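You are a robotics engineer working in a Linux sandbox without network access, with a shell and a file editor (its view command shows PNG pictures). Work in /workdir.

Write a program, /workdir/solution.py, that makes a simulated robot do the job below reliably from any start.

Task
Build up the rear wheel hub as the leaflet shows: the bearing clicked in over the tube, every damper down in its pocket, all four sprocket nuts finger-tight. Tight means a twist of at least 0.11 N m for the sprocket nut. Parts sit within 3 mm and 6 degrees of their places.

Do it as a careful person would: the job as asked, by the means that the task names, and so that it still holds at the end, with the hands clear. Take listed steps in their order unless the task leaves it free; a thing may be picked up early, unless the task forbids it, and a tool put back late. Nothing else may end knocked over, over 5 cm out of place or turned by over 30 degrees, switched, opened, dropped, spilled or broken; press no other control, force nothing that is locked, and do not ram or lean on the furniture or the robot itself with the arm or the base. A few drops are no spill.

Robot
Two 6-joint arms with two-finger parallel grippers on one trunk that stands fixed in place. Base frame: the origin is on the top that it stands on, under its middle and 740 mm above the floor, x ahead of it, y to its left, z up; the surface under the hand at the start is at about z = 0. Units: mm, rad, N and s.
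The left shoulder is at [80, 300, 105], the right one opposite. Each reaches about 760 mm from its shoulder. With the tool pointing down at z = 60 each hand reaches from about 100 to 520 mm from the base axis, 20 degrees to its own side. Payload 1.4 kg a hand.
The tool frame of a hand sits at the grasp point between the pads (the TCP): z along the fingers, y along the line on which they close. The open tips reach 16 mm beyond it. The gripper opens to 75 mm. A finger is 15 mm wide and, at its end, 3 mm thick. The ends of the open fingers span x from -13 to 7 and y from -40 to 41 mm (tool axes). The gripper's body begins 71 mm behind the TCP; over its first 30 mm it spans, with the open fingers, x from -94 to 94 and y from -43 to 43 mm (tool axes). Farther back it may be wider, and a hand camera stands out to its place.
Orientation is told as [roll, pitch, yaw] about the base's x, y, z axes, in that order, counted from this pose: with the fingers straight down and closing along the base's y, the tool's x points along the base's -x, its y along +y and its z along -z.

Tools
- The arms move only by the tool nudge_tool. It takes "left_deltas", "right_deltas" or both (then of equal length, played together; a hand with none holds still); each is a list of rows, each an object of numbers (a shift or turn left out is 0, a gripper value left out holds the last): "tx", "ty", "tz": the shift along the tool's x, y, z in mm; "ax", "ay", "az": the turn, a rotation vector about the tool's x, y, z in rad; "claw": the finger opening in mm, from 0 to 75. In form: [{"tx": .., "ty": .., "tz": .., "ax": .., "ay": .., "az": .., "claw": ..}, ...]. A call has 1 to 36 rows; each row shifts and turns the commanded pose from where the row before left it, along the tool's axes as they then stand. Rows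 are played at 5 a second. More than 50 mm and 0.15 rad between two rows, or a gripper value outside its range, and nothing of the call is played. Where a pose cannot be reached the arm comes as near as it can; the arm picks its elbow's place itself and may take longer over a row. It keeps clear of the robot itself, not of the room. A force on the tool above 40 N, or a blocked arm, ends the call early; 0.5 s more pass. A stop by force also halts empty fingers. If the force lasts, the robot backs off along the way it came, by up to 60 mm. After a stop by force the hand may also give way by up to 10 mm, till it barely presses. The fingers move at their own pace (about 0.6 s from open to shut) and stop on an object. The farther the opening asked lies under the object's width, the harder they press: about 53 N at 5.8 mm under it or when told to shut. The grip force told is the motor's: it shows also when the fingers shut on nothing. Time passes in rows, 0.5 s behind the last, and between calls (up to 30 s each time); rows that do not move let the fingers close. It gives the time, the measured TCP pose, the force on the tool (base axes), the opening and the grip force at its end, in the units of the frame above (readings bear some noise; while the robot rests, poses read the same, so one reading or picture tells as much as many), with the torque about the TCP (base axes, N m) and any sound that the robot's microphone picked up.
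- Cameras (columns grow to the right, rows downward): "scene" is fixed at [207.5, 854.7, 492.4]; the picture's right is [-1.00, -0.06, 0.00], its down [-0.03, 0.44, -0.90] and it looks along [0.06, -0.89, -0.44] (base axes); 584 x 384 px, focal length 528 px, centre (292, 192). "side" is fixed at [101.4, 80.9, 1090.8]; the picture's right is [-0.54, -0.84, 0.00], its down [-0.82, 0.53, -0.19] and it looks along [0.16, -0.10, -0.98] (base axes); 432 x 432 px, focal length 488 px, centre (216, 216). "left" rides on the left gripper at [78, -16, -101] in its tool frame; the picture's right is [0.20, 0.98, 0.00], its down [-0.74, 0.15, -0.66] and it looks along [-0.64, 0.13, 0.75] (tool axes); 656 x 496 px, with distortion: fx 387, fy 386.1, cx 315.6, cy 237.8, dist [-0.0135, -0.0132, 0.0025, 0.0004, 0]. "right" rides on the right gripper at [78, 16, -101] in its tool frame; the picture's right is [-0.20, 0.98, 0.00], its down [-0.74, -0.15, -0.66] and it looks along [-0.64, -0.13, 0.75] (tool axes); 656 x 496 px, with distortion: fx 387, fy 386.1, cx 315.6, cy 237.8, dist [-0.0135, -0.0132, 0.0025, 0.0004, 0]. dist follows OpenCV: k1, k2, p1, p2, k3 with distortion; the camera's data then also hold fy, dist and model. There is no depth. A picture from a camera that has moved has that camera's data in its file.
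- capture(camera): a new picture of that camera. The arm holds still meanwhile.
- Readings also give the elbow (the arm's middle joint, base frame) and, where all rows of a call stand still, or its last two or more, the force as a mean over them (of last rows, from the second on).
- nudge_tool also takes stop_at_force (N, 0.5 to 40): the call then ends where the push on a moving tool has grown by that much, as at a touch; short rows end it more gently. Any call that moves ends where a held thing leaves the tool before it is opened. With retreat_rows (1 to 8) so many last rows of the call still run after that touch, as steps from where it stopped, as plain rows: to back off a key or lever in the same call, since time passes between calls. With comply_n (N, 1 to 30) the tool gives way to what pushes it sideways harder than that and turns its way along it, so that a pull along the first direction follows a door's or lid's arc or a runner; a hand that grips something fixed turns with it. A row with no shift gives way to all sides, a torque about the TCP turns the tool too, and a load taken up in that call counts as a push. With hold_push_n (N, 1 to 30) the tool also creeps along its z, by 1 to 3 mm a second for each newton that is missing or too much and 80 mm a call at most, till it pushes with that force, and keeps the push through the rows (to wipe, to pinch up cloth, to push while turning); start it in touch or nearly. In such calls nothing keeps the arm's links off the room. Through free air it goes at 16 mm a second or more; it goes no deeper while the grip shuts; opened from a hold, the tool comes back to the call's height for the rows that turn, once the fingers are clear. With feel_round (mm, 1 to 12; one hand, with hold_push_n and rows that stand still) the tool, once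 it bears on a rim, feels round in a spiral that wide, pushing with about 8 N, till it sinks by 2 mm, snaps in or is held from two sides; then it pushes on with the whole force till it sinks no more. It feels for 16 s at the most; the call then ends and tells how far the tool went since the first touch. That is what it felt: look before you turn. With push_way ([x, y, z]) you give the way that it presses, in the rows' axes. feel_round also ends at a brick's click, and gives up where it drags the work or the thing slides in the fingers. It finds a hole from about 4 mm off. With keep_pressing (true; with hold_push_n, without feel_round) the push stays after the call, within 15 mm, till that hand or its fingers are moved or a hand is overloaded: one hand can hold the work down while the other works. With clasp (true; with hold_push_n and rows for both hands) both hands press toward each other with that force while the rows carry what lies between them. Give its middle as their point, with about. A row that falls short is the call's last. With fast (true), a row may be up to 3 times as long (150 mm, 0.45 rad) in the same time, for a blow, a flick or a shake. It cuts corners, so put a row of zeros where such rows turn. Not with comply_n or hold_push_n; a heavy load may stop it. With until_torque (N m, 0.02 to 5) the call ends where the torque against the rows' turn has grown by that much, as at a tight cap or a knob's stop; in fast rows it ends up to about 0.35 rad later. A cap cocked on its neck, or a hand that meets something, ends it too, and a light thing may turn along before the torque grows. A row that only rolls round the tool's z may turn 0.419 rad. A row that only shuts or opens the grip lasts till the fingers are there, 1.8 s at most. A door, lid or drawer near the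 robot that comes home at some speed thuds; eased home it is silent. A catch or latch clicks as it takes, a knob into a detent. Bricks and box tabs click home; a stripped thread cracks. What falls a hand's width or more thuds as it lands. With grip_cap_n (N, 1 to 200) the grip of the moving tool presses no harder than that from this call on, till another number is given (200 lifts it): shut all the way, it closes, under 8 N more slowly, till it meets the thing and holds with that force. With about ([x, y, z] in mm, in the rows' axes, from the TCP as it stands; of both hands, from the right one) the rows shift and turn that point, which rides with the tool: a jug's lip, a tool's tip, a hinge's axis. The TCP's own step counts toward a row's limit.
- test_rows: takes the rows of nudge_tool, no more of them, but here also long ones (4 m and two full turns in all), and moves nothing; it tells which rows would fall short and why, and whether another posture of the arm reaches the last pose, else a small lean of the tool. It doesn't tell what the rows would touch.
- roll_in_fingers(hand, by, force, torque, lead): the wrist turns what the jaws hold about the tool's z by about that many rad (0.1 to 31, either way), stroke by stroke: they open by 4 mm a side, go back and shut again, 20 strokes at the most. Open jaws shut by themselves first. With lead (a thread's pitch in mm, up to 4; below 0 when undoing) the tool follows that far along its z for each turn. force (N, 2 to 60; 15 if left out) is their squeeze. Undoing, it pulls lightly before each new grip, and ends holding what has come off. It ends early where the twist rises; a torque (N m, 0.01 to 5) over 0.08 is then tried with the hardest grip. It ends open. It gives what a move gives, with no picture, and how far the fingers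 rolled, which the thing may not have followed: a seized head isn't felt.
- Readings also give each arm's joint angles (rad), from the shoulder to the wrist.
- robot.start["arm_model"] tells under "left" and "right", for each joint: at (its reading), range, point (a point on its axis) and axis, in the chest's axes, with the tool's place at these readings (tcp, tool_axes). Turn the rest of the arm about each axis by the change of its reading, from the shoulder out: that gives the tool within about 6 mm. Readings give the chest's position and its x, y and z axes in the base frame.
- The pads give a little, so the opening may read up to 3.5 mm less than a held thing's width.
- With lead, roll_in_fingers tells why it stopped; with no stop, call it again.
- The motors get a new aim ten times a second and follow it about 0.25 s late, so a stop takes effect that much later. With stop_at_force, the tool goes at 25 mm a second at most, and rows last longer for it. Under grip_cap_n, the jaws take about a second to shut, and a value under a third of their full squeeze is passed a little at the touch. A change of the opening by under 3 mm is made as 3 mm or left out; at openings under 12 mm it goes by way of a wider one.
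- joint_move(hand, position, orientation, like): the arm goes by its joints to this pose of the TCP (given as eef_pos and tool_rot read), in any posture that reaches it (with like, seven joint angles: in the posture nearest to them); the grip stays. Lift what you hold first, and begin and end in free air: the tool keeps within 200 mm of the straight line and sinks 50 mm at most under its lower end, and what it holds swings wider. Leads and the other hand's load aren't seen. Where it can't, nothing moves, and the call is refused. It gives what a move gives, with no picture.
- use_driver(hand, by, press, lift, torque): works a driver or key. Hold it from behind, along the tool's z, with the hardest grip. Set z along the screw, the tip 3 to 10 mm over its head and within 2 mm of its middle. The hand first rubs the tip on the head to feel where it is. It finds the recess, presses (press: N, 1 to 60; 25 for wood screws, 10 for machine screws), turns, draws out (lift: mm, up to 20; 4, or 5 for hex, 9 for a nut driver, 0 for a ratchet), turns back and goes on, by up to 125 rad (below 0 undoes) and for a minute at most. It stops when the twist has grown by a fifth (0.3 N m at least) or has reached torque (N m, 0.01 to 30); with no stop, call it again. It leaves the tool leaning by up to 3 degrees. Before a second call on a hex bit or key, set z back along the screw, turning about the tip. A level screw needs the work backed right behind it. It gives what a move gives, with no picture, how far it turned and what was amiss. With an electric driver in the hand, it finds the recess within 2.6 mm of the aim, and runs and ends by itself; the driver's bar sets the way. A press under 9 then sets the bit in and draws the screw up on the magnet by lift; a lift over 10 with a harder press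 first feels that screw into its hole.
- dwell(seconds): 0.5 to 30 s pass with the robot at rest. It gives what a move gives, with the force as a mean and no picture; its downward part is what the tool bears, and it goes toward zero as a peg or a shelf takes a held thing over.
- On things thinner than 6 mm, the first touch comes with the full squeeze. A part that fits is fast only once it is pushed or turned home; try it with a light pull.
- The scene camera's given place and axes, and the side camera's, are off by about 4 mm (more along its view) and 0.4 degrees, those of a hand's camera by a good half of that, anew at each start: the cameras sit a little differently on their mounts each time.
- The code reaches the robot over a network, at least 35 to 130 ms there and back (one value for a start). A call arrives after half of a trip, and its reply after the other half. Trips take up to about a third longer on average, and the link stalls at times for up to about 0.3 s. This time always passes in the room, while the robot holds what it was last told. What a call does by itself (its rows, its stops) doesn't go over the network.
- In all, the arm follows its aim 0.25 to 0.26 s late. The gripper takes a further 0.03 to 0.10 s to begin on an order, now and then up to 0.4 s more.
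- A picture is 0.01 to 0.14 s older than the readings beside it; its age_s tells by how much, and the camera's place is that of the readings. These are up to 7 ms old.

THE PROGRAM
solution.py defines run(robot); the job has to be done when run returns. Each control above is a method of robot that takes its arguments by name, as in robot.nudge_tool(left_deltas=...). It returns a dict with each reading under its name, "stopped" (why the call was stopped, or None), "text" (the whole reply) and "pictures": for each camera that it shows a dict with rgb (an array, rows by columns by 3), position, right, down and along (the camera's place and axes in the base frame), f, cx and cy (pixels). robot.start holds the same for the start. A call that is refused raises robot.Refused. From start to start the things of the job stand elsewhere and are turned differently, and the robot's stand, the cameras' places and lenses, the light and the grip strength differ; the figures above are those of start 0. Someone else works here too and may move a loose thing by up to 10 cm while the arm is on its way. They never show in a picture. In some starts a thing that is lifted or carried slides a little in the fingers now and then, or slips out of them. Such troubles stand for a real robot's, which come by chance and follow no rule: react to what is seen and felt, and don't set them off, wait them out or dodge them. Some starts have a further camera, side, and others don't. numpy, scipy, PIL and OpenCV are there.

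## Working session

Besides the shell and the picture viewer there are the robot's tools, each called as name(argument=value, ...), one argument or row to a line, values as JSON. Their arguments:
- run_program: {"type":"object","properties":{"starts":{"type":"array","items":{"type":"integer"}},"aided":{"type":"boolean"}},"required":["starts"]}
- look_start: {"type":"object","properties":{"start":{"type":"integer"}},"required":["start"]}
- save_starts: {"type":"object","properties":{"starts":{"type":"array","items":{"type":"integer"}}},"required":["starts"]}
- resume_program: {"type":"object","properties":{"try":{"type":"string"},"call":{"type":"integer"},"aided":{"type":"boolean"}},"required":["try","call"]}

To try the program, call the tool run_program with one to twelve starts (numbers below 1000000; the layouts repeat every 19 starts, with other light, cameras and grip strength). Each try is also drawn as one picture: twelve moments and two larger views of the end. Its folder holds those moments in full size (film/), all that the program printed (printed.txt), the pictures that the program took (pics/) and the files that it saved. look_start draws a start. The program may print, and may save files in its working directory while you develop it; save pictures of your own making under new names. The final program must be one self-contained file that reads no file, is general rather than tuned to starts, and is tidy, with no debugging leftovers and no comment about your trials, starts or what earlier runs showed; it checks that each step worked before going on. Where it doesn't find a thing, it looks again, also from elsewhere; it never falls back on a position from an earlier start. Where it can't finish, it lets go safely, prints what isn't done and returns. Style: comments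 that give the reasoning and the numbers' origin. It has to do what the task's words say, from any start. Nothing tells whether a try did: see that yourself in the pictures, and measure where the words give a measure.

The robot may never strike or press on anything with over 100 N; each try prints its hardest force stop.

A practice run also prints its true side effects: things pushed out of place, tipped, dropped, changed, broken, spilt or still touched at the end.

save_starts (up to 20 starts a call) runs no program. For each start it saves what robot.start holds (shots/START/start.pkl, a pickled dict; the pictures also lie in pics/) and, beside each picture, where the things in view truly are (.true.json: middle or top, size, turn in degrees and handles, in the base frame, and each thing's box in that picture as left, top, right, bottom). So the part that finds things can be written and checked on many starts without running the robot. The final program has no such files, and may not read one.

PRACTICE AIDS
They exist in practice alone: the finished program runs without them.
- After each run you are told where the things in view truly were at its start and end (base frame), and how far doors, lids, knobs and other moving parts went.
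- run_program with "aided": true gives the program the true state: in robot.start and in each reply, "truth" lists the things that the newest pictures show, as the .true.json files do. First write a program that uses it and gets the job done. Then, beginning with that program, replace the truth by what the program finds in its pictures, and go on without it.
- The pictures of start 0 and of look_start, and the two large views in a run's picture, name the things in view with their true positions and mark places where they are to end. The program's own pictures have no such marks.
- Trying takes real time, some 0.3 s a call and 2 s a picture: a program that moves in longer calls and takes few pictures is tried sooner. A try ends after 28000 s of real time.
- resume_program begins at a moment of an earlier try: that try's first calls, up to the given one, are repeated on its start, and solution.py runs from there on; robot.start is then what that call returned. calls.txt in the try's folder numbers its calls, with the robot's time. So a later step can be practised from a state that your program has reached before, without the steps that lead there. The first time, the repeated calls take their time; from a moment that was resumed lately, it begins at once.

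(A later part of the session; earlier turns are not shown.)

```bash
cd /workdir && ls && wc -l src/*.py
```

```text
ba1.py
ba2.py
ba3.py
base0.py
base1.py
build.py
cl.py
collect.py
cr.py
dev
ds.py
ed.py
ef.py
em.py
em2.py
exp_cal.py
fg.py
fg2.py
fg3.py
last.sh
lg.sh
lib.py
lint.py
mont.py
ov.py
pics
runs
sh1.py
sh2.py
shots
solution.py
src
src_035
src_036
src_038
src_old
start0
sv.py
t1.py
t10.py
t11.py
t12.py
t13.py
t14.py
t15.py
t16.py
t17.py
t18.py
t19.py
t2.py
t20.py
t21.py
t22.py
t23.py
t24.py
t25.py
t26.py
t27.py
t28.py
t29.py
t3.py
t30.py
t31.py
t32.py
t33.py
t4.py
t5.py
t6.py
t7.py
t8.py
t9.py
tr.py
v
   149 src/10_frames.py
   366 src/20_vision.py
   200 src/30_things.py
   264 src/40_arm.py
   178 src/50_landmarks.py
   257 src/55_parts.py
    91 src/60_room.py
   266 src/65_plans.py
   271 src/70_hands.py
   466 src/80_job.py
  2508 total
```

```bash
cd /workdir && cat src/80_job.py
```

```text
# ---------------------------------------------------------------- the job

ORDER = [TUBE, BEARING] + 4 * [DAMPER] + [CARRIER, SPROCKET] + 4 * [NUT] + [COLLAR]  # as the leaflet numbers them
PITCH = 1.25  # of the M8 studs
NUT_CLEAR, NUT_LIGHT = 21.0, 10.5  # openings: 3 mm off its corners, and some 20 N on its flats


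class Job(Eyes):
    def __init__(self, robot):
        super().__init__(robot)
        self.planner, self.to_do, self.plan = Planner(self.room, self.arms), list(ORDER), None

    def build(self):
        self.survey(ORDER)
        note("save", self, "survey")
        self.go_on()

    def go_on(self):
        while self.to_do:
            self.mount(self.to_do[0])
            self.to_do.pop(0)
            note("save", self, "left%d" % len(self.to_do))

    def mount(self, kind):
        """Gets one part from the table into its place. After a trouble it goes on from wherever the part then is."""
        self.plan, troubled, failures = None, False, 0
        self.planner.failures.clear()
        for arm in self.arms:
            arm.barred = []
        for _ in range(16):
            try:
                if troubled:
                    self.recover()
                troubled = False
                if not (self.plan and (self.plan.arm.held or self.plan.part in self.room.assembly)):
                    self.plan, failures = self.choose(kind), 0
                    self.take(self.plan)
                if self.plan.arm.held:
                    self.plan = self.onward(self.plan, failures > 2)
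                    if not self.plan.seats:
                        self.put_down(self.plan)
                        continue
                    (self.start_nut if kind is NUT else self.insert)(self.plan)
                (self.screw if kind is NUT else self.secure)(self.plan)
                return
            except Trouble as trouble:
                note("TROUBLE", trouble)
                troubled, failures = True, failures + 1
                if self.plan:
                    self.planner.failures[self.plan.arm, self.plan.grip] += 1
        raise Stuck("the %s won't get into its place" % kind.name)

    def recover(self):
        """Gets the hands clear, finds out whether they still hold anything, and seeks what was lost."""
        for arm in self.arms:
            if np.abs(arm.goal - own(arm, PARK)).max() < 0.05 and not arm.held:
                continue
            if arm.held in self.room.assembly:
                # A nut that has been turned on its stud would take the carrier along.
                self.let_go(arm, NUT_CLEAR)
            elif arm.held:
                arm.set_claw(0)
                if arm.opening < 0.55 * self.plan.grip.width:
                    arm.held.pose = arm.tool @ arm.hold
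                    self.lost.append(arm.held)
                    self.room.things.remove(arm.held)
                    arm.held = None
            elif arm.reply[arm.name + "_gripper_force"] > 5:
                arm.set_claw(arm.opening + 10)
            arm.back_off(shift(z=25) @ arm.wanted if arm.held else arm.wanted @ shift(z=-25))
        while self.lost:
            self.seek([self.lost[-1].kind], self.lost[-1].middle)
            self.lost.pop()

    def give_up(self):
        """Puts down what a hand holds."""
        try:
            self.lost.clear()
            self.recover()
            if self.plan and self.plan.arm.held:
                self.put_down(self.onward(self.plan, True))
        except Trouble as trouble:
            print("could not put the part down:", trouble)

    def finish(self):
        for arm in self.arms:
            try:
                self.park(arm)
            except Trouble as trouble:
                print("could not park:", trouble)

    # ---- choosing

    def choose(self, kind):
        room = self.room
        if not room.loose(kind):
            self.seek([kind])
        if not room.loose(kind):
            # It may have been taken for a part of another kind.
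            room.things, self.ghosts = room.besides(*room.loose(*RESTS)), []
            self.seek([one for one in self.to_do if one in RESTS or one is kind])
        if not room.loose(kind):
            raise Stuck("no %s is to be found" % kind.name)
        plan = cheapest(filter(None, (self.planner.direct(part) for part in room.loose(kind))))
        # Beyond this cost a plan is at a joint's limit or within 2 mm of something.
        if not plan or plan.cost > 11:
            plan = cheapest(filter(None, [plan] + [self.planner.relayed(part) for part in room.loose(kind)]))
        if not plan:
            self.lose(room.loose(kind)[0], "can't be reached as it seems to lie")
        note("PLAN", kind.name, plan.part.middle.round(), int(tilt_of(plan.part.pose) / DEG), plan.arm.name, "lean", round(plan.grip.lean / DEG), "cost", float(plan.cost), plan.seats, apply(plan.end, kind.middle).round())
        return plan

    def onward(self, plan, anew):
        """The plan for the part as the fingers really hold it. anew: it is to be put down and taken again."""
        arm, part, grip = plan.arm, plan.part, plan.grip
        held = plan.ending(0.0, plan.origin, False)  # back where it came from, unless there is a better place
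        held.grip = grip.as_held(arm.hold)
        cost, mouth = self.planner.seating(arm, held.grip, part) if plan.seats and not anew else (np.inf, None)
        if np.isfinite(cost):
            plan = held.ending(cost, mouth, True)
        else:
            self.planner.failures[arm, grip] += plan.seats
            plan = self.planner.putting(part, [held]) or held
        plan.grip = grip
        note("  onward", plan.seats, float(cost), apply(plan.end, part.kind.middle).round(), int(tilt_of(plan.end) / DEG))
        return plan

    # ---- taking and putting down

    def take(self, plan):
        arm, grip, part = plan.arm, plan.grip, plan.part
        part.pose = part.pose @ plan.symmetry
        for _ in range(3):
            tool = part.pose @ grip.tool
            hover = arm.joints_for(tool @ shift(z=-HOVER))
            self.travel(arm, hover, OPEN if self.room.clearance(arm, hover, OPEN) > 5 else grip.opening)
            self.see_part(part, arm.look())
            if not np.isfinite(self.planner.taking(arm, grip, part.pose[None], part)[0]):
                raise Trouble("the %s lies otherwise than it seemed" % part.kind.name)
            change = difference(part.pose @ grip.tool, tool)
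            if np.linalg.norm(change[:3]) < 15 * DEG and np.linalg.norm(change[3:]) < 10:
                break
        tool = part.pose @ grip.tool
        path = arm.line(tool @ shift(z=-HOVER / 2))
        arm.play(np.vstack([path, path[-1], path[-1]]), {0: grip.opening})
        arm.settle()
        arm.glide(tool, 5.0)
        arm.settle()
        hold, plan.origin = inverse(arm.tool) @ part.pose, part.pose
        arm.set_claw(0)
        note("  took", part.kind.name, arm.opening, difference(arm.tool, tool) * [57, 57, 57, 1, 1, 1])
        if arm.opening < 3:
            self.ghosts.append(part)
            self.lose(part, "wasn't between the fingers")
        # The pads give by up to 3.5 mm; a nut held by its corners is 2 mm wider.
        if not -5 < arm.opening - grip.width < 3:
            raise Trouble("the fingers didn't close on the %s as they should" % part.kind.name)
        # Closing centres the part between the fingers.
        arm.held, arm.hold = part, shift(y=place(inverse(grip.tool))[1] - place(hold)[1]) @ hold
        for each in self.arms:
            each.heard_click = False
        arm.back_off(shift(z=10) @ tool @ shift(z=12 - HOVER))
        self.see_held(plan, arm.look(), 1.0)

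    def let_go(self, arm, opening):
        arm.held.pose, arm.held = arm.tool @ arm.hold, None
        arm.set_claw(opening)

    def put_down(self, plan):
        arm, part = plan.arm, plan.part
        tool = plan.end @ inverse(arm.hold)
        self.travel(arm, arm.joints_for(shift(z=25) @ tool))
        arm.glide(shift(z=9) @ tool, 8.0)
        arm.take_up_lag()
        # Heights are known to about 2 mm here, and the arm is soft.
        arm.glide(shift(z=-2.5) @ tool, 4.0)
        self.let_go(arm, plan.grip.opening)
        level = apply(plan.end, part.kind.points)[:, 2].min()
        attitude = turn(Z, yaw_of(plan.end)) if tilt_of(plan.end) < 50 * DEG else turn(rotvec(plan.end))
        part.pose = set_on(part.kind, attitude, *apply(plan.end, part.kind.middle)[:2], level)
        part.flat, part.level = True, part.pose[2, 3]
        arm.back_off(tool @ shift(z=-HOVER))

    # ---- getting a part into its seat

    def tool_over(self, plan, height):
        """The tool's pose that holds the part so high over its mouth."""
        return self.room.base.pose @ shift(z=height) @ plan.end @ inverse(plan.arm.hold)

    def approach(self, plan):
        """Brings the held part to 3 mm over its mouth, by pictures that show both."""
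        arm = plan.arm
        self.travel(arm, lifted(arm.joints_for(self.tool_over(plan, OVER_MOUTH)), 0.05))
        for heights in ([OVER_MOUTH, 3.0], None):
            view = arm.look()
            self.see_held(plan, view)
            self.see_base(view)
            arm.take_up_lag()
            if heights:
                arm.play(np.vstack([arm.line(self.tool_over(plan, heights[0])), arm.joints_for(self.tool_over(plan, heights[1]))]))
        note("  trim", arm.trim[3:])

    def peck(self, arm, last, aim, depth):
        """Lifts the part off the last aim, if any, and lowers it to depth below a new one."""
        rise = [] if last is None else [arm.line(shift(z=7) @ last, 5.0), arm.joints_for(shift(z=7) @ aim)]
        arm.play(np.vstack(rise + [arm.joints_for(shift(z=np.r_[3, 3, np.linspace(0.5, -depth, 4)]) @ aim)]))

    def offset(self, plan, view):
        """The step from the mouth to the held part's foot, while that may be touching."""
        foot = shift(*plan.part.kind.middle[:2])
        base = self.fit_base(view, FLEX * plan.arm.lag)
        return difference(view.tool @ plan.arm.hold @ foot, base @ plan.end @ foot)

    def standing(self, plan, least):
        """That step, from a new picture. least: how deep a part must seem to be to count as having entered."""
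        arm, kind, view = plan.arm, plan.part.kind, plan.arm.look()
        self.see_held(plan, view)
        step = self.offset(plan, view)
        if arm.lag > 2 and kind in (TUBE, BEARING, COLLAR, NUT) and -step[5] < min(least, 8):
            # The picture tells a small part's distance to 2 mm only. But one that is held up stands on the mouth or its chamfer.
            ray = place(plan.part.pose) - place(view.pose)
            fix = ray / ray[2] * (np.clip(step[5], 0 if kind is NUT else -0.7, 0) - step[5])
            arm.hold, step[3:] = inverse(view.tool) @ shift(*fix) @ view.tool @ arm.hold, step[3:] + fix
            note("   by ray", fix)
        note("   stands", step * [57, 57, 57, 1, 1, 1], "lag", float(arm.lag), arm.reply[arm.name + "_contact_force"])
        if tilt_of(inverse(self.room.base.pose @ plan.end) @ arm.wanted @ arm.hold) > 4.5 * DEG:
            raise Trouble("the %s has tipped in the fingers" % kind.name)
        return step

    def turn_held(self, arm, angles, sink=0.0):
        """Turns the held part about its upright middle line, as far as the joints allow."""
        axis = apply(arm.wanted @ arm.hold, arm.held.kind.middle)
        path = arm.joints_for(shift(z=-sink) @ about(axis, turn(Z, angles)) @ arm.wanted)
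        able = joint_room(path) > 0.02
        arm.play(path[able] if able.any() else arm.goal[None])

    def corrected(self, plan, aim, step):
        """The next aim. A fifth of the miss is left, since part of it is chance."""
        kind = plan.part.kind
        yaw = -0.7 * step[2] if kind in (DAMPER, CARRIER, SPROCKET) else 0.0
        rise = self.tool_over(plan, 0)[2, 3] - aim[2, 3]
        return shift(*-0.8 * step[3:5], rise) @ about(apply(aim @ plan.arm.hold, kind.middle), turn(Z, yaw)) @ aim

    def insert(self, plan):
        """Each move ends up to a millimetre off, more than most seats allow. So it pecks, looks and corrects."""
        arm, seat = plan.arm, plan.seat
        twist = seat.twist * np.array([1, 2, 3, 2, 1, 0, -1, -2, -3, -2, -1, 0]) / 3
        self.approach(plan)
        last, aim = None, self.tool_over(plan, 0)
        for _ in range(8):
            for stage, (depth, least) in enumerate(seat.stages):
                if stage:
                    arm.glide(shift(z=-depth) @ aim, 3.0)
                else:
                    self.peck(arm, last, aim, depth)
                step = self.standing(plan, least)
                if -step[5] < least and np.linalg.norm(step[3:5]) < 2.2:
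                    # Turned to and fro on a rim, a part rolls toward the hole's middle.
                    self.turn_held(arm, twist)
                    step = self.standing(plan, least)
                if -step[5] < least:
                    break
            else:
                self.room.assembly.append(plan.part)
                self.let_go(arm, plan.grip.width + 7)
                self.withdraw(arm, seat.entry + OVER_MOUTH)
                return
            last, aim = aim, self.corrected(plan, aim, step)
        raise Trouble("the %s doesn't go in" % plan.part.kind.name)

    def withdraw(self, arm, height):
        arm.back_off(shift(z=height) @ arm.wanted)
        arm.play(arm.filled([lifted(arm.goal, 0.08)] * 3), {0: OPEN})

    # ---- getting it home

    def secure(self, plan):
        """Makes sure that the part has gone home."""
        plan.part.pose = self.room.base.pose @ shift(z=-plan.seat.depth) @ plan.end
        # Black parts, and the tube deep in its bore, show too badly in their seats.
        (self.secure_by_feel if plan.part.kind in (TUBE, DAMPER, COLLAR) else self.secure_by_sight)(plan)
        self.take_as_home(plan)

    def secure_by_feel(self, plan):
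        high = plan.seat.depth - plan.seat.enough
        for beyond in (8, 12, 15):
            high = self.press(plan, high, beyond)
            if high < -5:
                self.room.assembly.remove(plan.part)
                self.lose(plan.part, "isn't in its seat")
            if high < 1.8:
                return
        raise Stuck("the %s is stuck short of its place" % plan.part.kind.name)

    def secure_by_sight(self, plan):
        part, felt = plan.part, None
        for presses in range(3):
            high, tilt = self.see_seated(plan)
            if part.kind is BEARING:
                # Before its click it stands 2.2 mm high, so without the sound the picture must be clear about it.
                clicked = any(arm.heard_click for arm in self.arms)
                home = clicked and (high or 0) < 2.5 or presses > 0 and high is not None and high < 0.6
            else:
                home = high is not None and high < 1.8 and tilt < 3.5 * DEG or felt is not None and abs(felt) < 1.8
            if home:
                return
            if presses == 2 or high is not None and tilt > 7 * DEG:
                break
            felt = self.press(plan, plan.seat.depth - plan.seat.enough if high is None else high, 21 if part.kind is BEARING else 8)
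        self.room.assembly.remove(part)
        part.flat = False
        raise Trouble("the %s is stuck short of its place" % part.kind.name)

    def take_as_home(self, plan):
        room, part, below = self.room, plan.part, self.room.base
        part.pose = below.pose @ shift(z=-plan.seat.depth) @ plan.end
        if part.kind is CARRIER:
            room.base, part.level = part, below.level + place(plan.end)[2] - plan.seat.depth
        elif part.kind is SPROCKET:
            room.things.remove(part)
            room.assembly.remove(part)
            below.kind = WHEEL

    def press(self, plan, high, beyond):
        """Pushes on a part's top with the fingertips. Returns how far above home they find it.

        high: how far above home it may stand. beyond: by how many mm the command may pass the tips; each adds 1.7 N.
        """
        way = self.planner.pressing(plan)
        if not way:
            raise Trouble("the %s can't be pressed" % plan.part.kind.name)
        arm, tool, over = way.arm, way.end @ way.grip.tool, max(high, 0) + 6
        self.planner.failures[arm, way.grip] += 1
        self.travel(arm, lifted(arm.joints_for(shift(z=over) @ self.room.base.pose @ tool), 0.04), way.grip.opening)
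        arm.glide(shift(z=over) @ self.room.base.pose @ tool, 6.0)
        self.see_base(arm.look())
        arm.take_up_lag()
        aim = self.room.base.pose @ tool
        arm.play(arm.joints_for(shift(z=[over, over]) @ aim))
        depth = min(beyond, 12) - max(high, 0)
        while True:
            arm.glide(shift(z=-depth) @ aim, 3.0)
            note("  press", float(depth), float(arm.lag), arm.reply[arm.name + "_contact_force"], arm.heard_click)
            if arm.heard_click or depth > beyond - 1 or arm.lag > beyond:
                break
            depth = min(depth + (3 if arm.lag > 4 else 8), beyond)
        view = arm.look()
        # The tips touch some 0.8 mm before their outline does.
        high = place(view.tool)[2] - place(self.fit_base(view, FLEX * arm.lag) @ tool)[2] - 0.8
        note("  felt", float(high), way.arm.name, round(way.grip.lean / DEG))
        self.withdraw(arm, depth + over)
        return high

    # ---- the nuts

    def start_nut(self, plan):
        """Stands the nut on its stud, where it drops by 4 mm if it is well centred, and starts its thread."""
        arm, seat = plan.arm, plan.seat
        self.approach(plan)
        last, aim = None, self.tool_over(plan, 0)
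        for _ in range(14):
            self.peck(arm, last, aim, seat.entry)
            step = self.standing(plan, seat.enough)
            if (-step[5] > seat.enough or np.linalg.norm(step[3:5]) < 1.5) and self.thread_takes(plan):
                return self.let_go(arm, NUT_CLEAR)
            last, aim = aim, self.corrected(plan, aim, step)
        raise Trouble("the nut doesn't take the thread")

    def thread_takes(self, plan):
        """Turns the nut under a push of some 8 N, and tells whether it then stays down under a pull of 10 N."""
        arm = plan.arm
        self.room.assembly.append(plan.part)
        self.turn_held(arm, -np.arange(1, 16) * 7 * DEG, np.clip(5 - arm.lag, 0, 3))
        before = self.offset(plan, arm.look())
        note("   turned", before[3:], "lag", float(arm.lag))
        arm.glide(shift(z=arm.lag + 6) @ arm.wanted, 4.0)
        after = self.offset(plan, arm.look())
        note("   pulled", after[3:], "lag", float(arm.lag))
        if after[5] - before[5] < 1.8 and after[5] < -1.5:
            arm.glide(shift(z=-4) @ arm.wanted, 4.0)
            return True
        self.room.assembly.remove(plan.part)
        return False

    def screw(self, plan):
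        """Runs the nut down in strokes, fast while it is well above the sprocket, and tightens it."""
        arm, grip, seat, nut = plan.arm, plan.grip, plan.seat, plan.part
        depth = np.clip(place(self.room.base.pose @ plan.end)[2] - place(nut.pose)[2], 2.5, seat.depth)
        onto = self.room.base.pose @ shift(z=-depth) @ plan.end @ grip.tool
        if np.linalg.norm(place(onto) - place(arm.wanted)) > 14:
            self.travel(arm, lifted(arm.joints_for(shift(z=16) @ onto), 0.03), NUT_CLEAR + 4)
            depth = self.nut_depth(plan, depth)
            if depth is None:
                self.room.assembly.remove(nut)
                self.lose(nut, "has come off its stud")
            onto = self.room.base.pose @ shift(z=-depth) @ plan.end @ grip.tool
            arm.glide(shift(z=14) @ onto)
            arm.settle()
            arm.glide(onto, 4.0)
        arm.trim, free, gain = np.zeros(6), 0.04, 0.0
        for _ in range(22):
            seen = self.nut_depth(plan, depth + gain)
            stalled = gain > 0 and seen is not None and seen - depth < 0.3 * gain
            depth = depth + gain if seen is None else seen
            nut.pose = self.room.base.pose @ shift(z=-depth) @ plan.end
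            here = nut.pose @ turn(Z, yaw_of(inverse(nut.pose) @ arm.wanted @ inverse(grip.tool)))
            able = able_turns(arm, grip, here, (0, -1), 0.035)
            back, fore = (np.cumprod(way).sum() * TURN_STEPS[1] for way in (able[:0:-1], able[1:]))
            if back + fore < 45 * DEG:
                raise Trouble("there is no room to turn the nut")
            # A light grip that meets the seat slips over the nut's corners; only a full one can tighten it.
            fast = depth < seat.depth - 0.7 and not stalled

            def turned(angles, lead, sink=0.0):
                return arm.joints_for(here @ shift(z=-sink - lead * (angles + back) / (2 * np.pi)) @ turn(Z, -angles) @ grip.tool)

            backs = np.linspace(0, -back, int(back / 0.4) + 2)[1:]
            arm.play(np.vstack([arm.goal, turned(np.r_[backs, -back, -back], 0)]), {0: NUT_CLEAR, len(backs) + 2: NUT_LIGHT * fast}, fast=True)
            if arm.opening < (NUT_LIGHT + 0.6 if fast else 7):
                raise Trouble("the fingers have missed the nut")
            fores = np.linspace(-back, fore, int((back + fore) / (0.4 if fast else 0.12)) + 2)[1:]
            options = {"fast": True, "until_torque": 0.3} if fast else {"until_torque": 0.15}
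            gain = PITCH * (back + fore) / (2 * np.pi)
            # One that stays at the top of its stud hasn't found the thread, and gets a push.
            if arm.play(turned(np.r_[fores, fore], PITCH, 4.0 * (stalled and depth < 7)), **options):
                free = np.clip(arm.twist, 0.02, 0.07) if fast else free
                note("  stroke", round(back / DEG), round(fore / DEG), fast, arm.opening, arm.twist)
            elif self.tighten(plan, free):
                depth = self.nut_depth(plan, seat.depth - 1)
                arm.set_claw(NUT_CLEAR)
                if depth is not None and depth < seat.depth - 1.5:
                    raise Trouble("the nut jams on its stud")
                nut.pose = self.room.base.pose @ shift(z=-seat.depth) @ plan.end
                return self.withdraw(arm, 16)
        raise Trouble("the nut doesn't come tight")

    def tighten(self, plan, free):
        """Goes on in small steps, and tells whether the nut is tight. free: the twist that is read while it spins.

        The task asks for 0.11 N m. The wheel starts to turn along on its mat at about 0.3 N m.
        """
        arm, start, opening = plan.arm, self.fit_base(plan.arm.look()), plan.arm.opening
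        for _ in range(7):
            axis = place(arm.wanted @ inverse(plan.grip.tool))
            path = arm.joints_for(about(axis, turn(Z, [-0.06, -0.06])) @ arm.wanted)
            if joint_room(path).min() < 0.0:
                return False
            arm.play(path)
            twist, along = arm.twist - free, -yaw_of(inverse(start) @ self.fit_base(arm.look()))
            note("  tighten", arm.twist, "free", free, "along", float(along / DEG), arm.opening)
            # A nut that forces the full grip apart, or drags the wheel round, won't take much more.
            if twist > 0.22 or twist > 0.14 and (arm.opening > opening + 0.6 or along > 3 * DEG):
                return True
            if along > 6 * DEG:
                break
        return False


def run(robot):
    job = Job(robot)
    try:
        job.build()
    except (Stuck, Trouble) as trouble:
        job.give_up()
        print("stopped: %s. Not done: %s." % (trouble, ", ".join(kind.name for kind in job.to_do)))
    job.finish()
```

```bash
cd /workdir && cat src/70_hands.py
```

```text
# ---------------------------------------------------------------- going about and looking

# Joint angles of the right arm from which its camera covers its half of the table; mirrored for the left.
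SURVEY = np.array([[-0.1, -0.2, 1.76, 1.4, -0.42, 1.86], [0.12, -0.46, 1.98, 1.41, -0.45, 1.93],
                   [0.06, -0.33, 1.89, 1.41, 0.46, -1.03], [0.64, 0.39, 1.14, 1.12, 0.47, -1.77],
                   [0.71, 0.24, 1.29, 1.32, 0.45, -1.88], [0.0, -0.74, 1.97, 1.41, 0.17, -1.19],
                   [-0.35, -0.55, 2.02, 1.41, 0.46, -1.76]])
PARK = np.array([-0.35, -0.55, 1.9, 1.4, 0, 0])
LOOKOUT_RANGE = [-0.9, -0.8, 0.6, 0.8, -0.6, -1.95], [1.3, 0.9, 2.3, 1.47, 0.6, 1.95]
CELLS = np.array([[x, y, BOARD_TOP] for x in range(130, 551, 35) for y in range(-520, 521, 40)])  # the table within reach
FLEX = 0.3  # the joints give 2.2 N/mm and the links 7 N/mm: for each mm of lag that is read, the links bend by this


class Stuck(Exception):
    """The job can't be finished."""


def own(arm, q):
    return q * [-arm.side, 1, 1, 1, -arm.side, -arm.side]


def in_axes(pose, spread):
    """The covariance in world axes of six deviations about and along a pose's own axes."""
    axes = np.kron(np.eye(2), pose[:3, :3])
    return axes @ np.diag(np.square(spread)) @ axes.T


def closeness(eyes, points):
    """From 0 to 1. A nut is plain to see from within 260 mm and 40 degrees of straight above."""
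    distance = np.linalg.norm(points - eyes, axis=-1)
    return np.minimum(1, 260 / distance) ** 3 * np.minimum(1, (eyes - points)[..., 2] / distance / 0.75) ** 2


def sharpness(view, points):
    """How well a view shows each point and 20 mm around it, from 0 to 1."""
    return view.shows(points[:, None] + ring_points(20, 0, 6)).mean(1) ** 2 * closeness(place(view.pose), points)


class Eyes:
    """Knows what is where, and keeps that up to date."""

    def __init__(self, robot):
        self.room, self.arms = Room(), [Arm(robot, "right"), Arm(robot, "left")]
        self.samples = {}  # a view of each arm with its fingers open
        self.lost = []  # things that weren't where they were expected
        self.ghosts = []  # parts that seemed to be there from afar, and weren't from near

    # ---- going about

    def travel(self, arm, goal, opening=None):
        for other in self.arms:
            if other is not arm:
                self.park(other)
        self.go(arm, goal, opening)

    def go(self, arm, goal, opening=None):
        for corners in islice(self.room.routes(arm, goal, max(arm.opening, opening or 0)), 8):
            path = np.vstack([arm.goal, arm.filled(corners), goal])
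            arm.trim = np.zeros(6)
            if arm.can_play(path):
                arm.play(path, None if opening is None else {max(0, len(path) - 4): opening})
                return arm.find_command()
        arm.barred.append(goal)
        raise Trouble("the %s hand has no clear way" % arm.name)

    def park(self, arm):
        if np.abs(arm.goal - own(arm, PARK)).max() > 0.05:
            self.go(arm, own(arm, PARK))

    # ---- finding things

    def survey(self, wanted):
        """Calibrates both arms, and finds everything. Until then the hands stay over 150 mm up."""
        room, views = self.room, []
        for arm in self.arms:
            arm.play(arm.filled([own(arm, PARK)]), {0: OPEN})
        for swing in (0.0, 0.12, -0.12):
            for arm in self.arms:
                for q in own(arm, SURVEY + [swing, 0, 0, 0, 0, 0]):
                    arm.play(arm.filled([q]))
                    views.append(arm.look())
                arm.play(arm.filled([own(arm, PARK)]))
                arm.fingers, self.samples[arm] = find_fingers(arm, [view.picture for view in views[-len(SURVEY):]]), views[-1]
            landmarks = calibrate(Calibration(self.arms), views)
            if len(landmarks) == 4:
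                break
        else:
            raise Stuck("the board, the hub, the carrier and the sprocket aren't all to be seen")
        room.furnish(landmarks)
        room.things += find_leaflet([view.behind(room.besides(room.board, room.mat)) for view in views], room.board)
        wanted = [kind for kind in wanted if kind in RESTS]
        room.things += find_parts(views, views, room.board, room.mat, room.besides(), wanted)
        note([(thing.kind.name, thing.middle.round(), int(tilt_of(thing.pose) / DEG)) for thing in room.things])
        self.seek(list((Counter(wanted) - Counter(thing.kind for thing in room.things)).elements()), views=views)

    def look_out(self, points, need, screens):
        """Takes a free hand to where its camera shows the most of the points that need a look."""
        options = []
        for arm in (arm for arm in self.arms if not arm.held):
            q = own(arm, self.room.chance.uniform(*LOOKOUT_RANGE, (5000, 6)))
            tools = arm.tool_at(q)
            # 105 mm clears what else lies about the table.
            q = q[(tools[:, 2, 3] > 105) & (tools[:, 2, 3] < 240) & (tools[:, 2, 2] < -0.65) & (tools[:, 0, 3] > 120)]
            cameras = arm.camera_at(q)
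            x, y, z = np.moveaxis(apply(inverse(cameras), points), -1, 0)
            merit = ((np.abs(x) < 0.65 * z) & (np.abs(y + 0.2 * z) < 0.3 * z)) * closeness(place(cameras)[:, None], points) @ need
            q = q[np.argsort(-merit)[:60]]
            for joints in q[self.room.clearance(arm, q, OPEN) > 25][:20]:
                options.append((sharpness(self.samples[arm].taken_from(joints).behind(screens), points) @ need, arm, joints))
        for _, arm, joints in sorted(options, key=lambda option: -option[0])[:6]:
            try:
                self.travel(arm, joints, OPEN)
                return arm.look()
            except Trouble:
                if arm.reply["stopped"]:
                    raise
        raise Trouble("there is no place to look from")

    def look_at(self, point):
        """A view of a point on the assembly, from where a hand is if that will do."""
        for arm in self.arms:
            view = self.samples[arm].taken_from(arm.joints).behind([])
            if arm.opening > 70 and view.framed(view.pixels(point[None]))[0] and np.linalg.norm(place(view.pose) - point) < 250:
                return arm.look()
        return self.look_out(point[None], np.ones(1), self.room.besides(*self.room.assembly))

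    def seek(self, wanted, near=None, views=()):
        """Looks from ever new places until a thing of each wanted kind is found, first around a point."""
        room, wanted, views = self.room, list(wanted), list(views)
        need = np.ones(len(CELLS)) if near is None else 0.02 + np.exp(-(np.linalg.norm((CELLS - near)[:, :2], axis=1) / 110) ** 2)
        base_lost = room.base.kind in wanted
        for view in views if wanted else []:
            need *= 1 - 0.8 * sharpness(view.behind(room.besides()), CELLS)
        for look in range(22):
            if not wanted:
                break
            known = room.besides(*(room.assembly if base_lost else []))
            view = self.look_out(CELLS, need, known).behind(known)
            views.append(view)
            need *= 1 - 0.85 * sharpness(view, CELLS)
            levels = [room.base.level] if base_lost else [BOARD_TOP, FEET[SPROCKET], 0.0]
            found = [big_thing_in(view, kind, levels) for kind in wanted if kind not in RESTS]
            # One miss from near may be the near view's fault; two at one place aren't, unless the part is nowhere else.
            ghosts = [ghost for ghost in self.ghosts if sum(np.linalg.norm(ghost.middle - other.middle) < 12 for other in self.ghosts) > 1]
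            ghosts = ghosts if look < 8 else []
            small = [kind for kind in wanted if kind in RESTS]
            found += find_parts([view], views[-6:], room.board, room.mat, known + ghosts, small, True) if small else []
            note("  seek", [kind.name for kind in wanted], view.arm.name, place(view.pose).round(), [(one.kind.name, one.middle.round(), int(tilt_of(one.pose) / DEG)) for one in found if one])
            note("view", view, *[one for one in found if one])
            for thing in filter(None, found):
                wanted.remove(thing.kind)
                if thing.kind is room.base.kind:
                    room.move_assembly(aligned(thing.kind, thing.pose, room.base.pose))
                else:
                    room.things.append(thing)

    def lose(self, thing, why):
        """Marks a thing to be sought, and gives the step up for now."""
        self.lost.append(thing)
        if thing is not self.room.base:
            self.room.things.remove(thing)
        raise Trouble("the %s %s" % (thing.kind.name, why))

    # ---- seeing from near

    def see_part(self, part, view):
        """Brings a loose part's pose up to date."""
        kind, shape, board = part.kind, part.kind.shape, self.room.board
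        view.behind(self.room.besides(part))
        if kind in RESTS:
            seen = polished([part], [view], board)
            if not seen or seen.contrast < 0.66:
                # Some sides of a part show few edges, so what was seen from other sides isn't given up lightly.
                other = polished(sightings_at(view, part.middle, [kind], board, True)[:2], [view], board)
                note("   other", seen and (round(seen.score), round(seen.contrast, 2)), other and (round(other.score), round(other.contrast, 2), int(tilt_of(other.pose) / DEG)))
                seen = other if not seen or other and other.score > 1.3 * max(seen.score, 0) + 10 else seen
            note("  see", kind.name, seen and (round(seen.score), round(seen.contrast, 2), seen.flat, difference(seen.pose, part.pose) * [57, 57, 57, 1, 1, 1], "z", seen.pose[2, 3]))
            note("view", view, seen or part)
            if not seen or seen.contrast < 0.46 or not looks_like(kind, seen.pose, view):
                self.ghosts.append(part)
                self.lose(part, "isn't where it was")
            part.pose, part.flat = seen.pose, seen.flat
        else:
            expected, give = (levelled(part.pose, part.level), 0.003) if part.flat else (part.pose, 0.05)
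            fit = Fit(shape, slid(shape, part.pose, view, 14, 1.5)[1], [view], [give, give, 0.05, 5, 5, 1.5], (4, 3, 2, 2), expected)
            note("  see", kind.name, fit.share, fit.count, difference(fit.pose, part.pose) * [57, 57, 57, 1, 1, 1])
            note("view", view, Thing(kind, fit.pose))
            if fit.share < 0.55:
                self.lose(part, "isn't where it was")
            part.pose = fit.pose

    def see_held(self, plan, view, doubt=0.6):
        """Brings the pose of the part in the fingers up to date. It may have tipped about the pads, or slid.

        doubt: 1 just after the grasp, and less later, or the picture's bias in distance would add up.
        """
        arm, part, shape = plan.arm, plan.part, plan.part.kind.shape
        view.behind(self.room.assembly)

        def fitted(tips, reach, spread):
            poses = [view.tool @ about(plan.grip.pad, turn(Y, tip * DEG)) @ arm.hold for tip in tips]
            starts = [slid(shape, pose, view, reach, reach / 16 + 0.5, level=False)[1] for pose in poses]
            return likeliest(shape, starts, view, in_axes(view.tool, spread), poses)

        fit = fitted([0], 8, [0.02, 0.05, 0.05, 2 * doubt, 0.55, 0.7 * doubt])
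        if fit.contrast < 0.62 or fit.share < 0.5:
            wide = fitted([0, -5, 5, -10, 10, -17, 17, -26, 26], 24, [0.05, 0.08, 0.1, 3, 1, 2.5])
            note("  wide", round(fit.share, 2), round(fit.score), round(fit.contrast, 2), "->", round(wide.share, 2), round(wide.score), round(wide.contrast, 2))
            fit = wide if wide.score > 1.2 * fit.score + 10 and wide.contrast > min(0.6, fit.contrast + 0.15) else fit
        note("  held", part.kind.name, round(fit.share, 2), round(fit.score), round(fit.contrast, 2), difference(inverse(view.tool) @ fit.pose, arm.hold) * [57, 57, 57, 1, 1, 1], arm.opening)
        note("view", view, Thing(part.kind, fit.pose))
        if fit.contrast < (0.35 if shape.dark else 0.42):
            raise Trouble("the %s doesn't show in the fingers" % part.kind.name)
        part.pose, arm.hold = fit.pose, rigid(inverse(view.tool) @ fit.pose)

    def fit_base(self, view, flex=0.0):
        """Where the base shows. flex: how far the arm is bent up by a touch, which its readings don't tell."""
        room, base = self.room, self.room.base
        view.behind(room.besides(*room.assembly[:room.assembly.index(base) + 1]))
        expected = shift(z=-flex) @ levelled(base.pose, base.level)
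        give, shape, last = 0.003 + 0.008 * abs(flex), base.kind.shape, shift(z=-flex) @ base.pose
        # A carrier in the fingers hides nearly all of the hub; what little shows can't tell that it has gone.
        plain = len(view.edges_of(shape, last)) > 24
        for reach in (8, 24) if plain else (2,):
            start = slid(shape, last, view, reach, reach / 16 + 0.5)[1]
            fit = Fit(shape, start, [view], [give, give, 0.03, 3, 3, 0.7 + abs(flex)], (4, 3, 2, 2), expected)
            note("  base", base.kind.name, round(fit.share, 2), round(fit.count), difference(fit.pose, levelled(base.pose, base.level)) * [57, 57, 57, 1, 1, 1])
            note("view", view, Thing(base.kind, fit.pose))
            if fit.share > 0.5 and fit.count > 4:
                return fit.pose
        if plain:
            self.lose(base, "isn't where it was")
        return last

    def see_base(self, view):
        self.room.move_assembly(self.fit_base(view))

    def see_seated(self, plan):
        """Finds a part in its seat: how far above home it stands, and its tilt. Both are None if it doesn't show."""
        part, seat, shape = plan.part, plan.seat, plan.part.kind.shape
        view = self.look_at(apply(self.room.base.pose @ plan.end, part.kind.middle * [1, 1, 0]))
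        self.see_base(view)
        view.behind(self.room.besides(part))
        home = self.room.base.pose @ shift(z=-seat.depth) @ plan.end
        fit = likeliest(shape, list(shift(z=np.arange(0, seat.depth + 1, 2.5)) @ home), view, [0.02, 0.02, 0.03, 0.6, 0.6, 2])
        if fit.contrast < 0.6 or fit.share < 0.55:
            middle = apply(home, part.kind.middle)
            cocked = [slid(shape, shift(z=high) @ about(middle, turn(axis, tilt * DEG)) @ home, view, 8, 1.5)[1]
                      for high in (0.3 * seat.depth, 0.7 * seat.depth) for tilt in (8, 18) for axis in ring_points(1, 0, 8)]
            free = likeliest(shape, cocked, view, [0.1, 0.1, 0.05, 2, 2, 3])
            note("  cocked?", round(fit.share, 2), round(fit.score), round(fit.contrast, 2), "->", round(free.share, 2), round(free.score), round(free.contrast, 2))
            fit = free if free.score > 1.3 * fit.score + 15 else fit
        high, tilt = (apply(fit.pose, part.kind.middle) - apply(home, part.kind.middle))[2], tilt_of(inverse(home) @ fit.pose)
        note("  seated", part.kind.name, round(fit.share, 2), round(fit.score), round(fit.contrast, 2), "high", float(high), "tilt", float(tilt / DEG), difference(fit.pose, home)[3:5])
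        note("view", view, Thing(part.kind, fit.pose))
        if fit.contrast < 0.5:
            return None, None
        part.pose = fit.pose
        return high, tilt

    def nut_depth(self, plan, guess):
        """How far a nut has gone down its stud, or None. On the stud's axis the picture tells it to 0.2 mm."""
        view = plan.arm.look()
        self.see_base(view)
        mouth = self.room.base.pose @ plan.end
        poses = [mouth @ shift(z=-guess - more) @ turn(Z, yaw * DEG) for more in (-2, -0.7, 0.7, 2) for yaw in (0, 20, 40)]
        fit = likeliest(NUT.shape, poses, view.behind([]), [0.01, 0.01, 0.2, 0.2, 0.2, 1.5])
        depth = place(mouth)[2] - place(fit.pose)[2]
        note("  nut depth", float(depth), "guess", float(guess), round(fit.share, 2), round(fit.contrast, 2), plan.arm.opening, plan.arm.twist)
        note("view", view, Thing(NUT, fit.pose))
        return depth if fit.contrast > 0.56 else None
```

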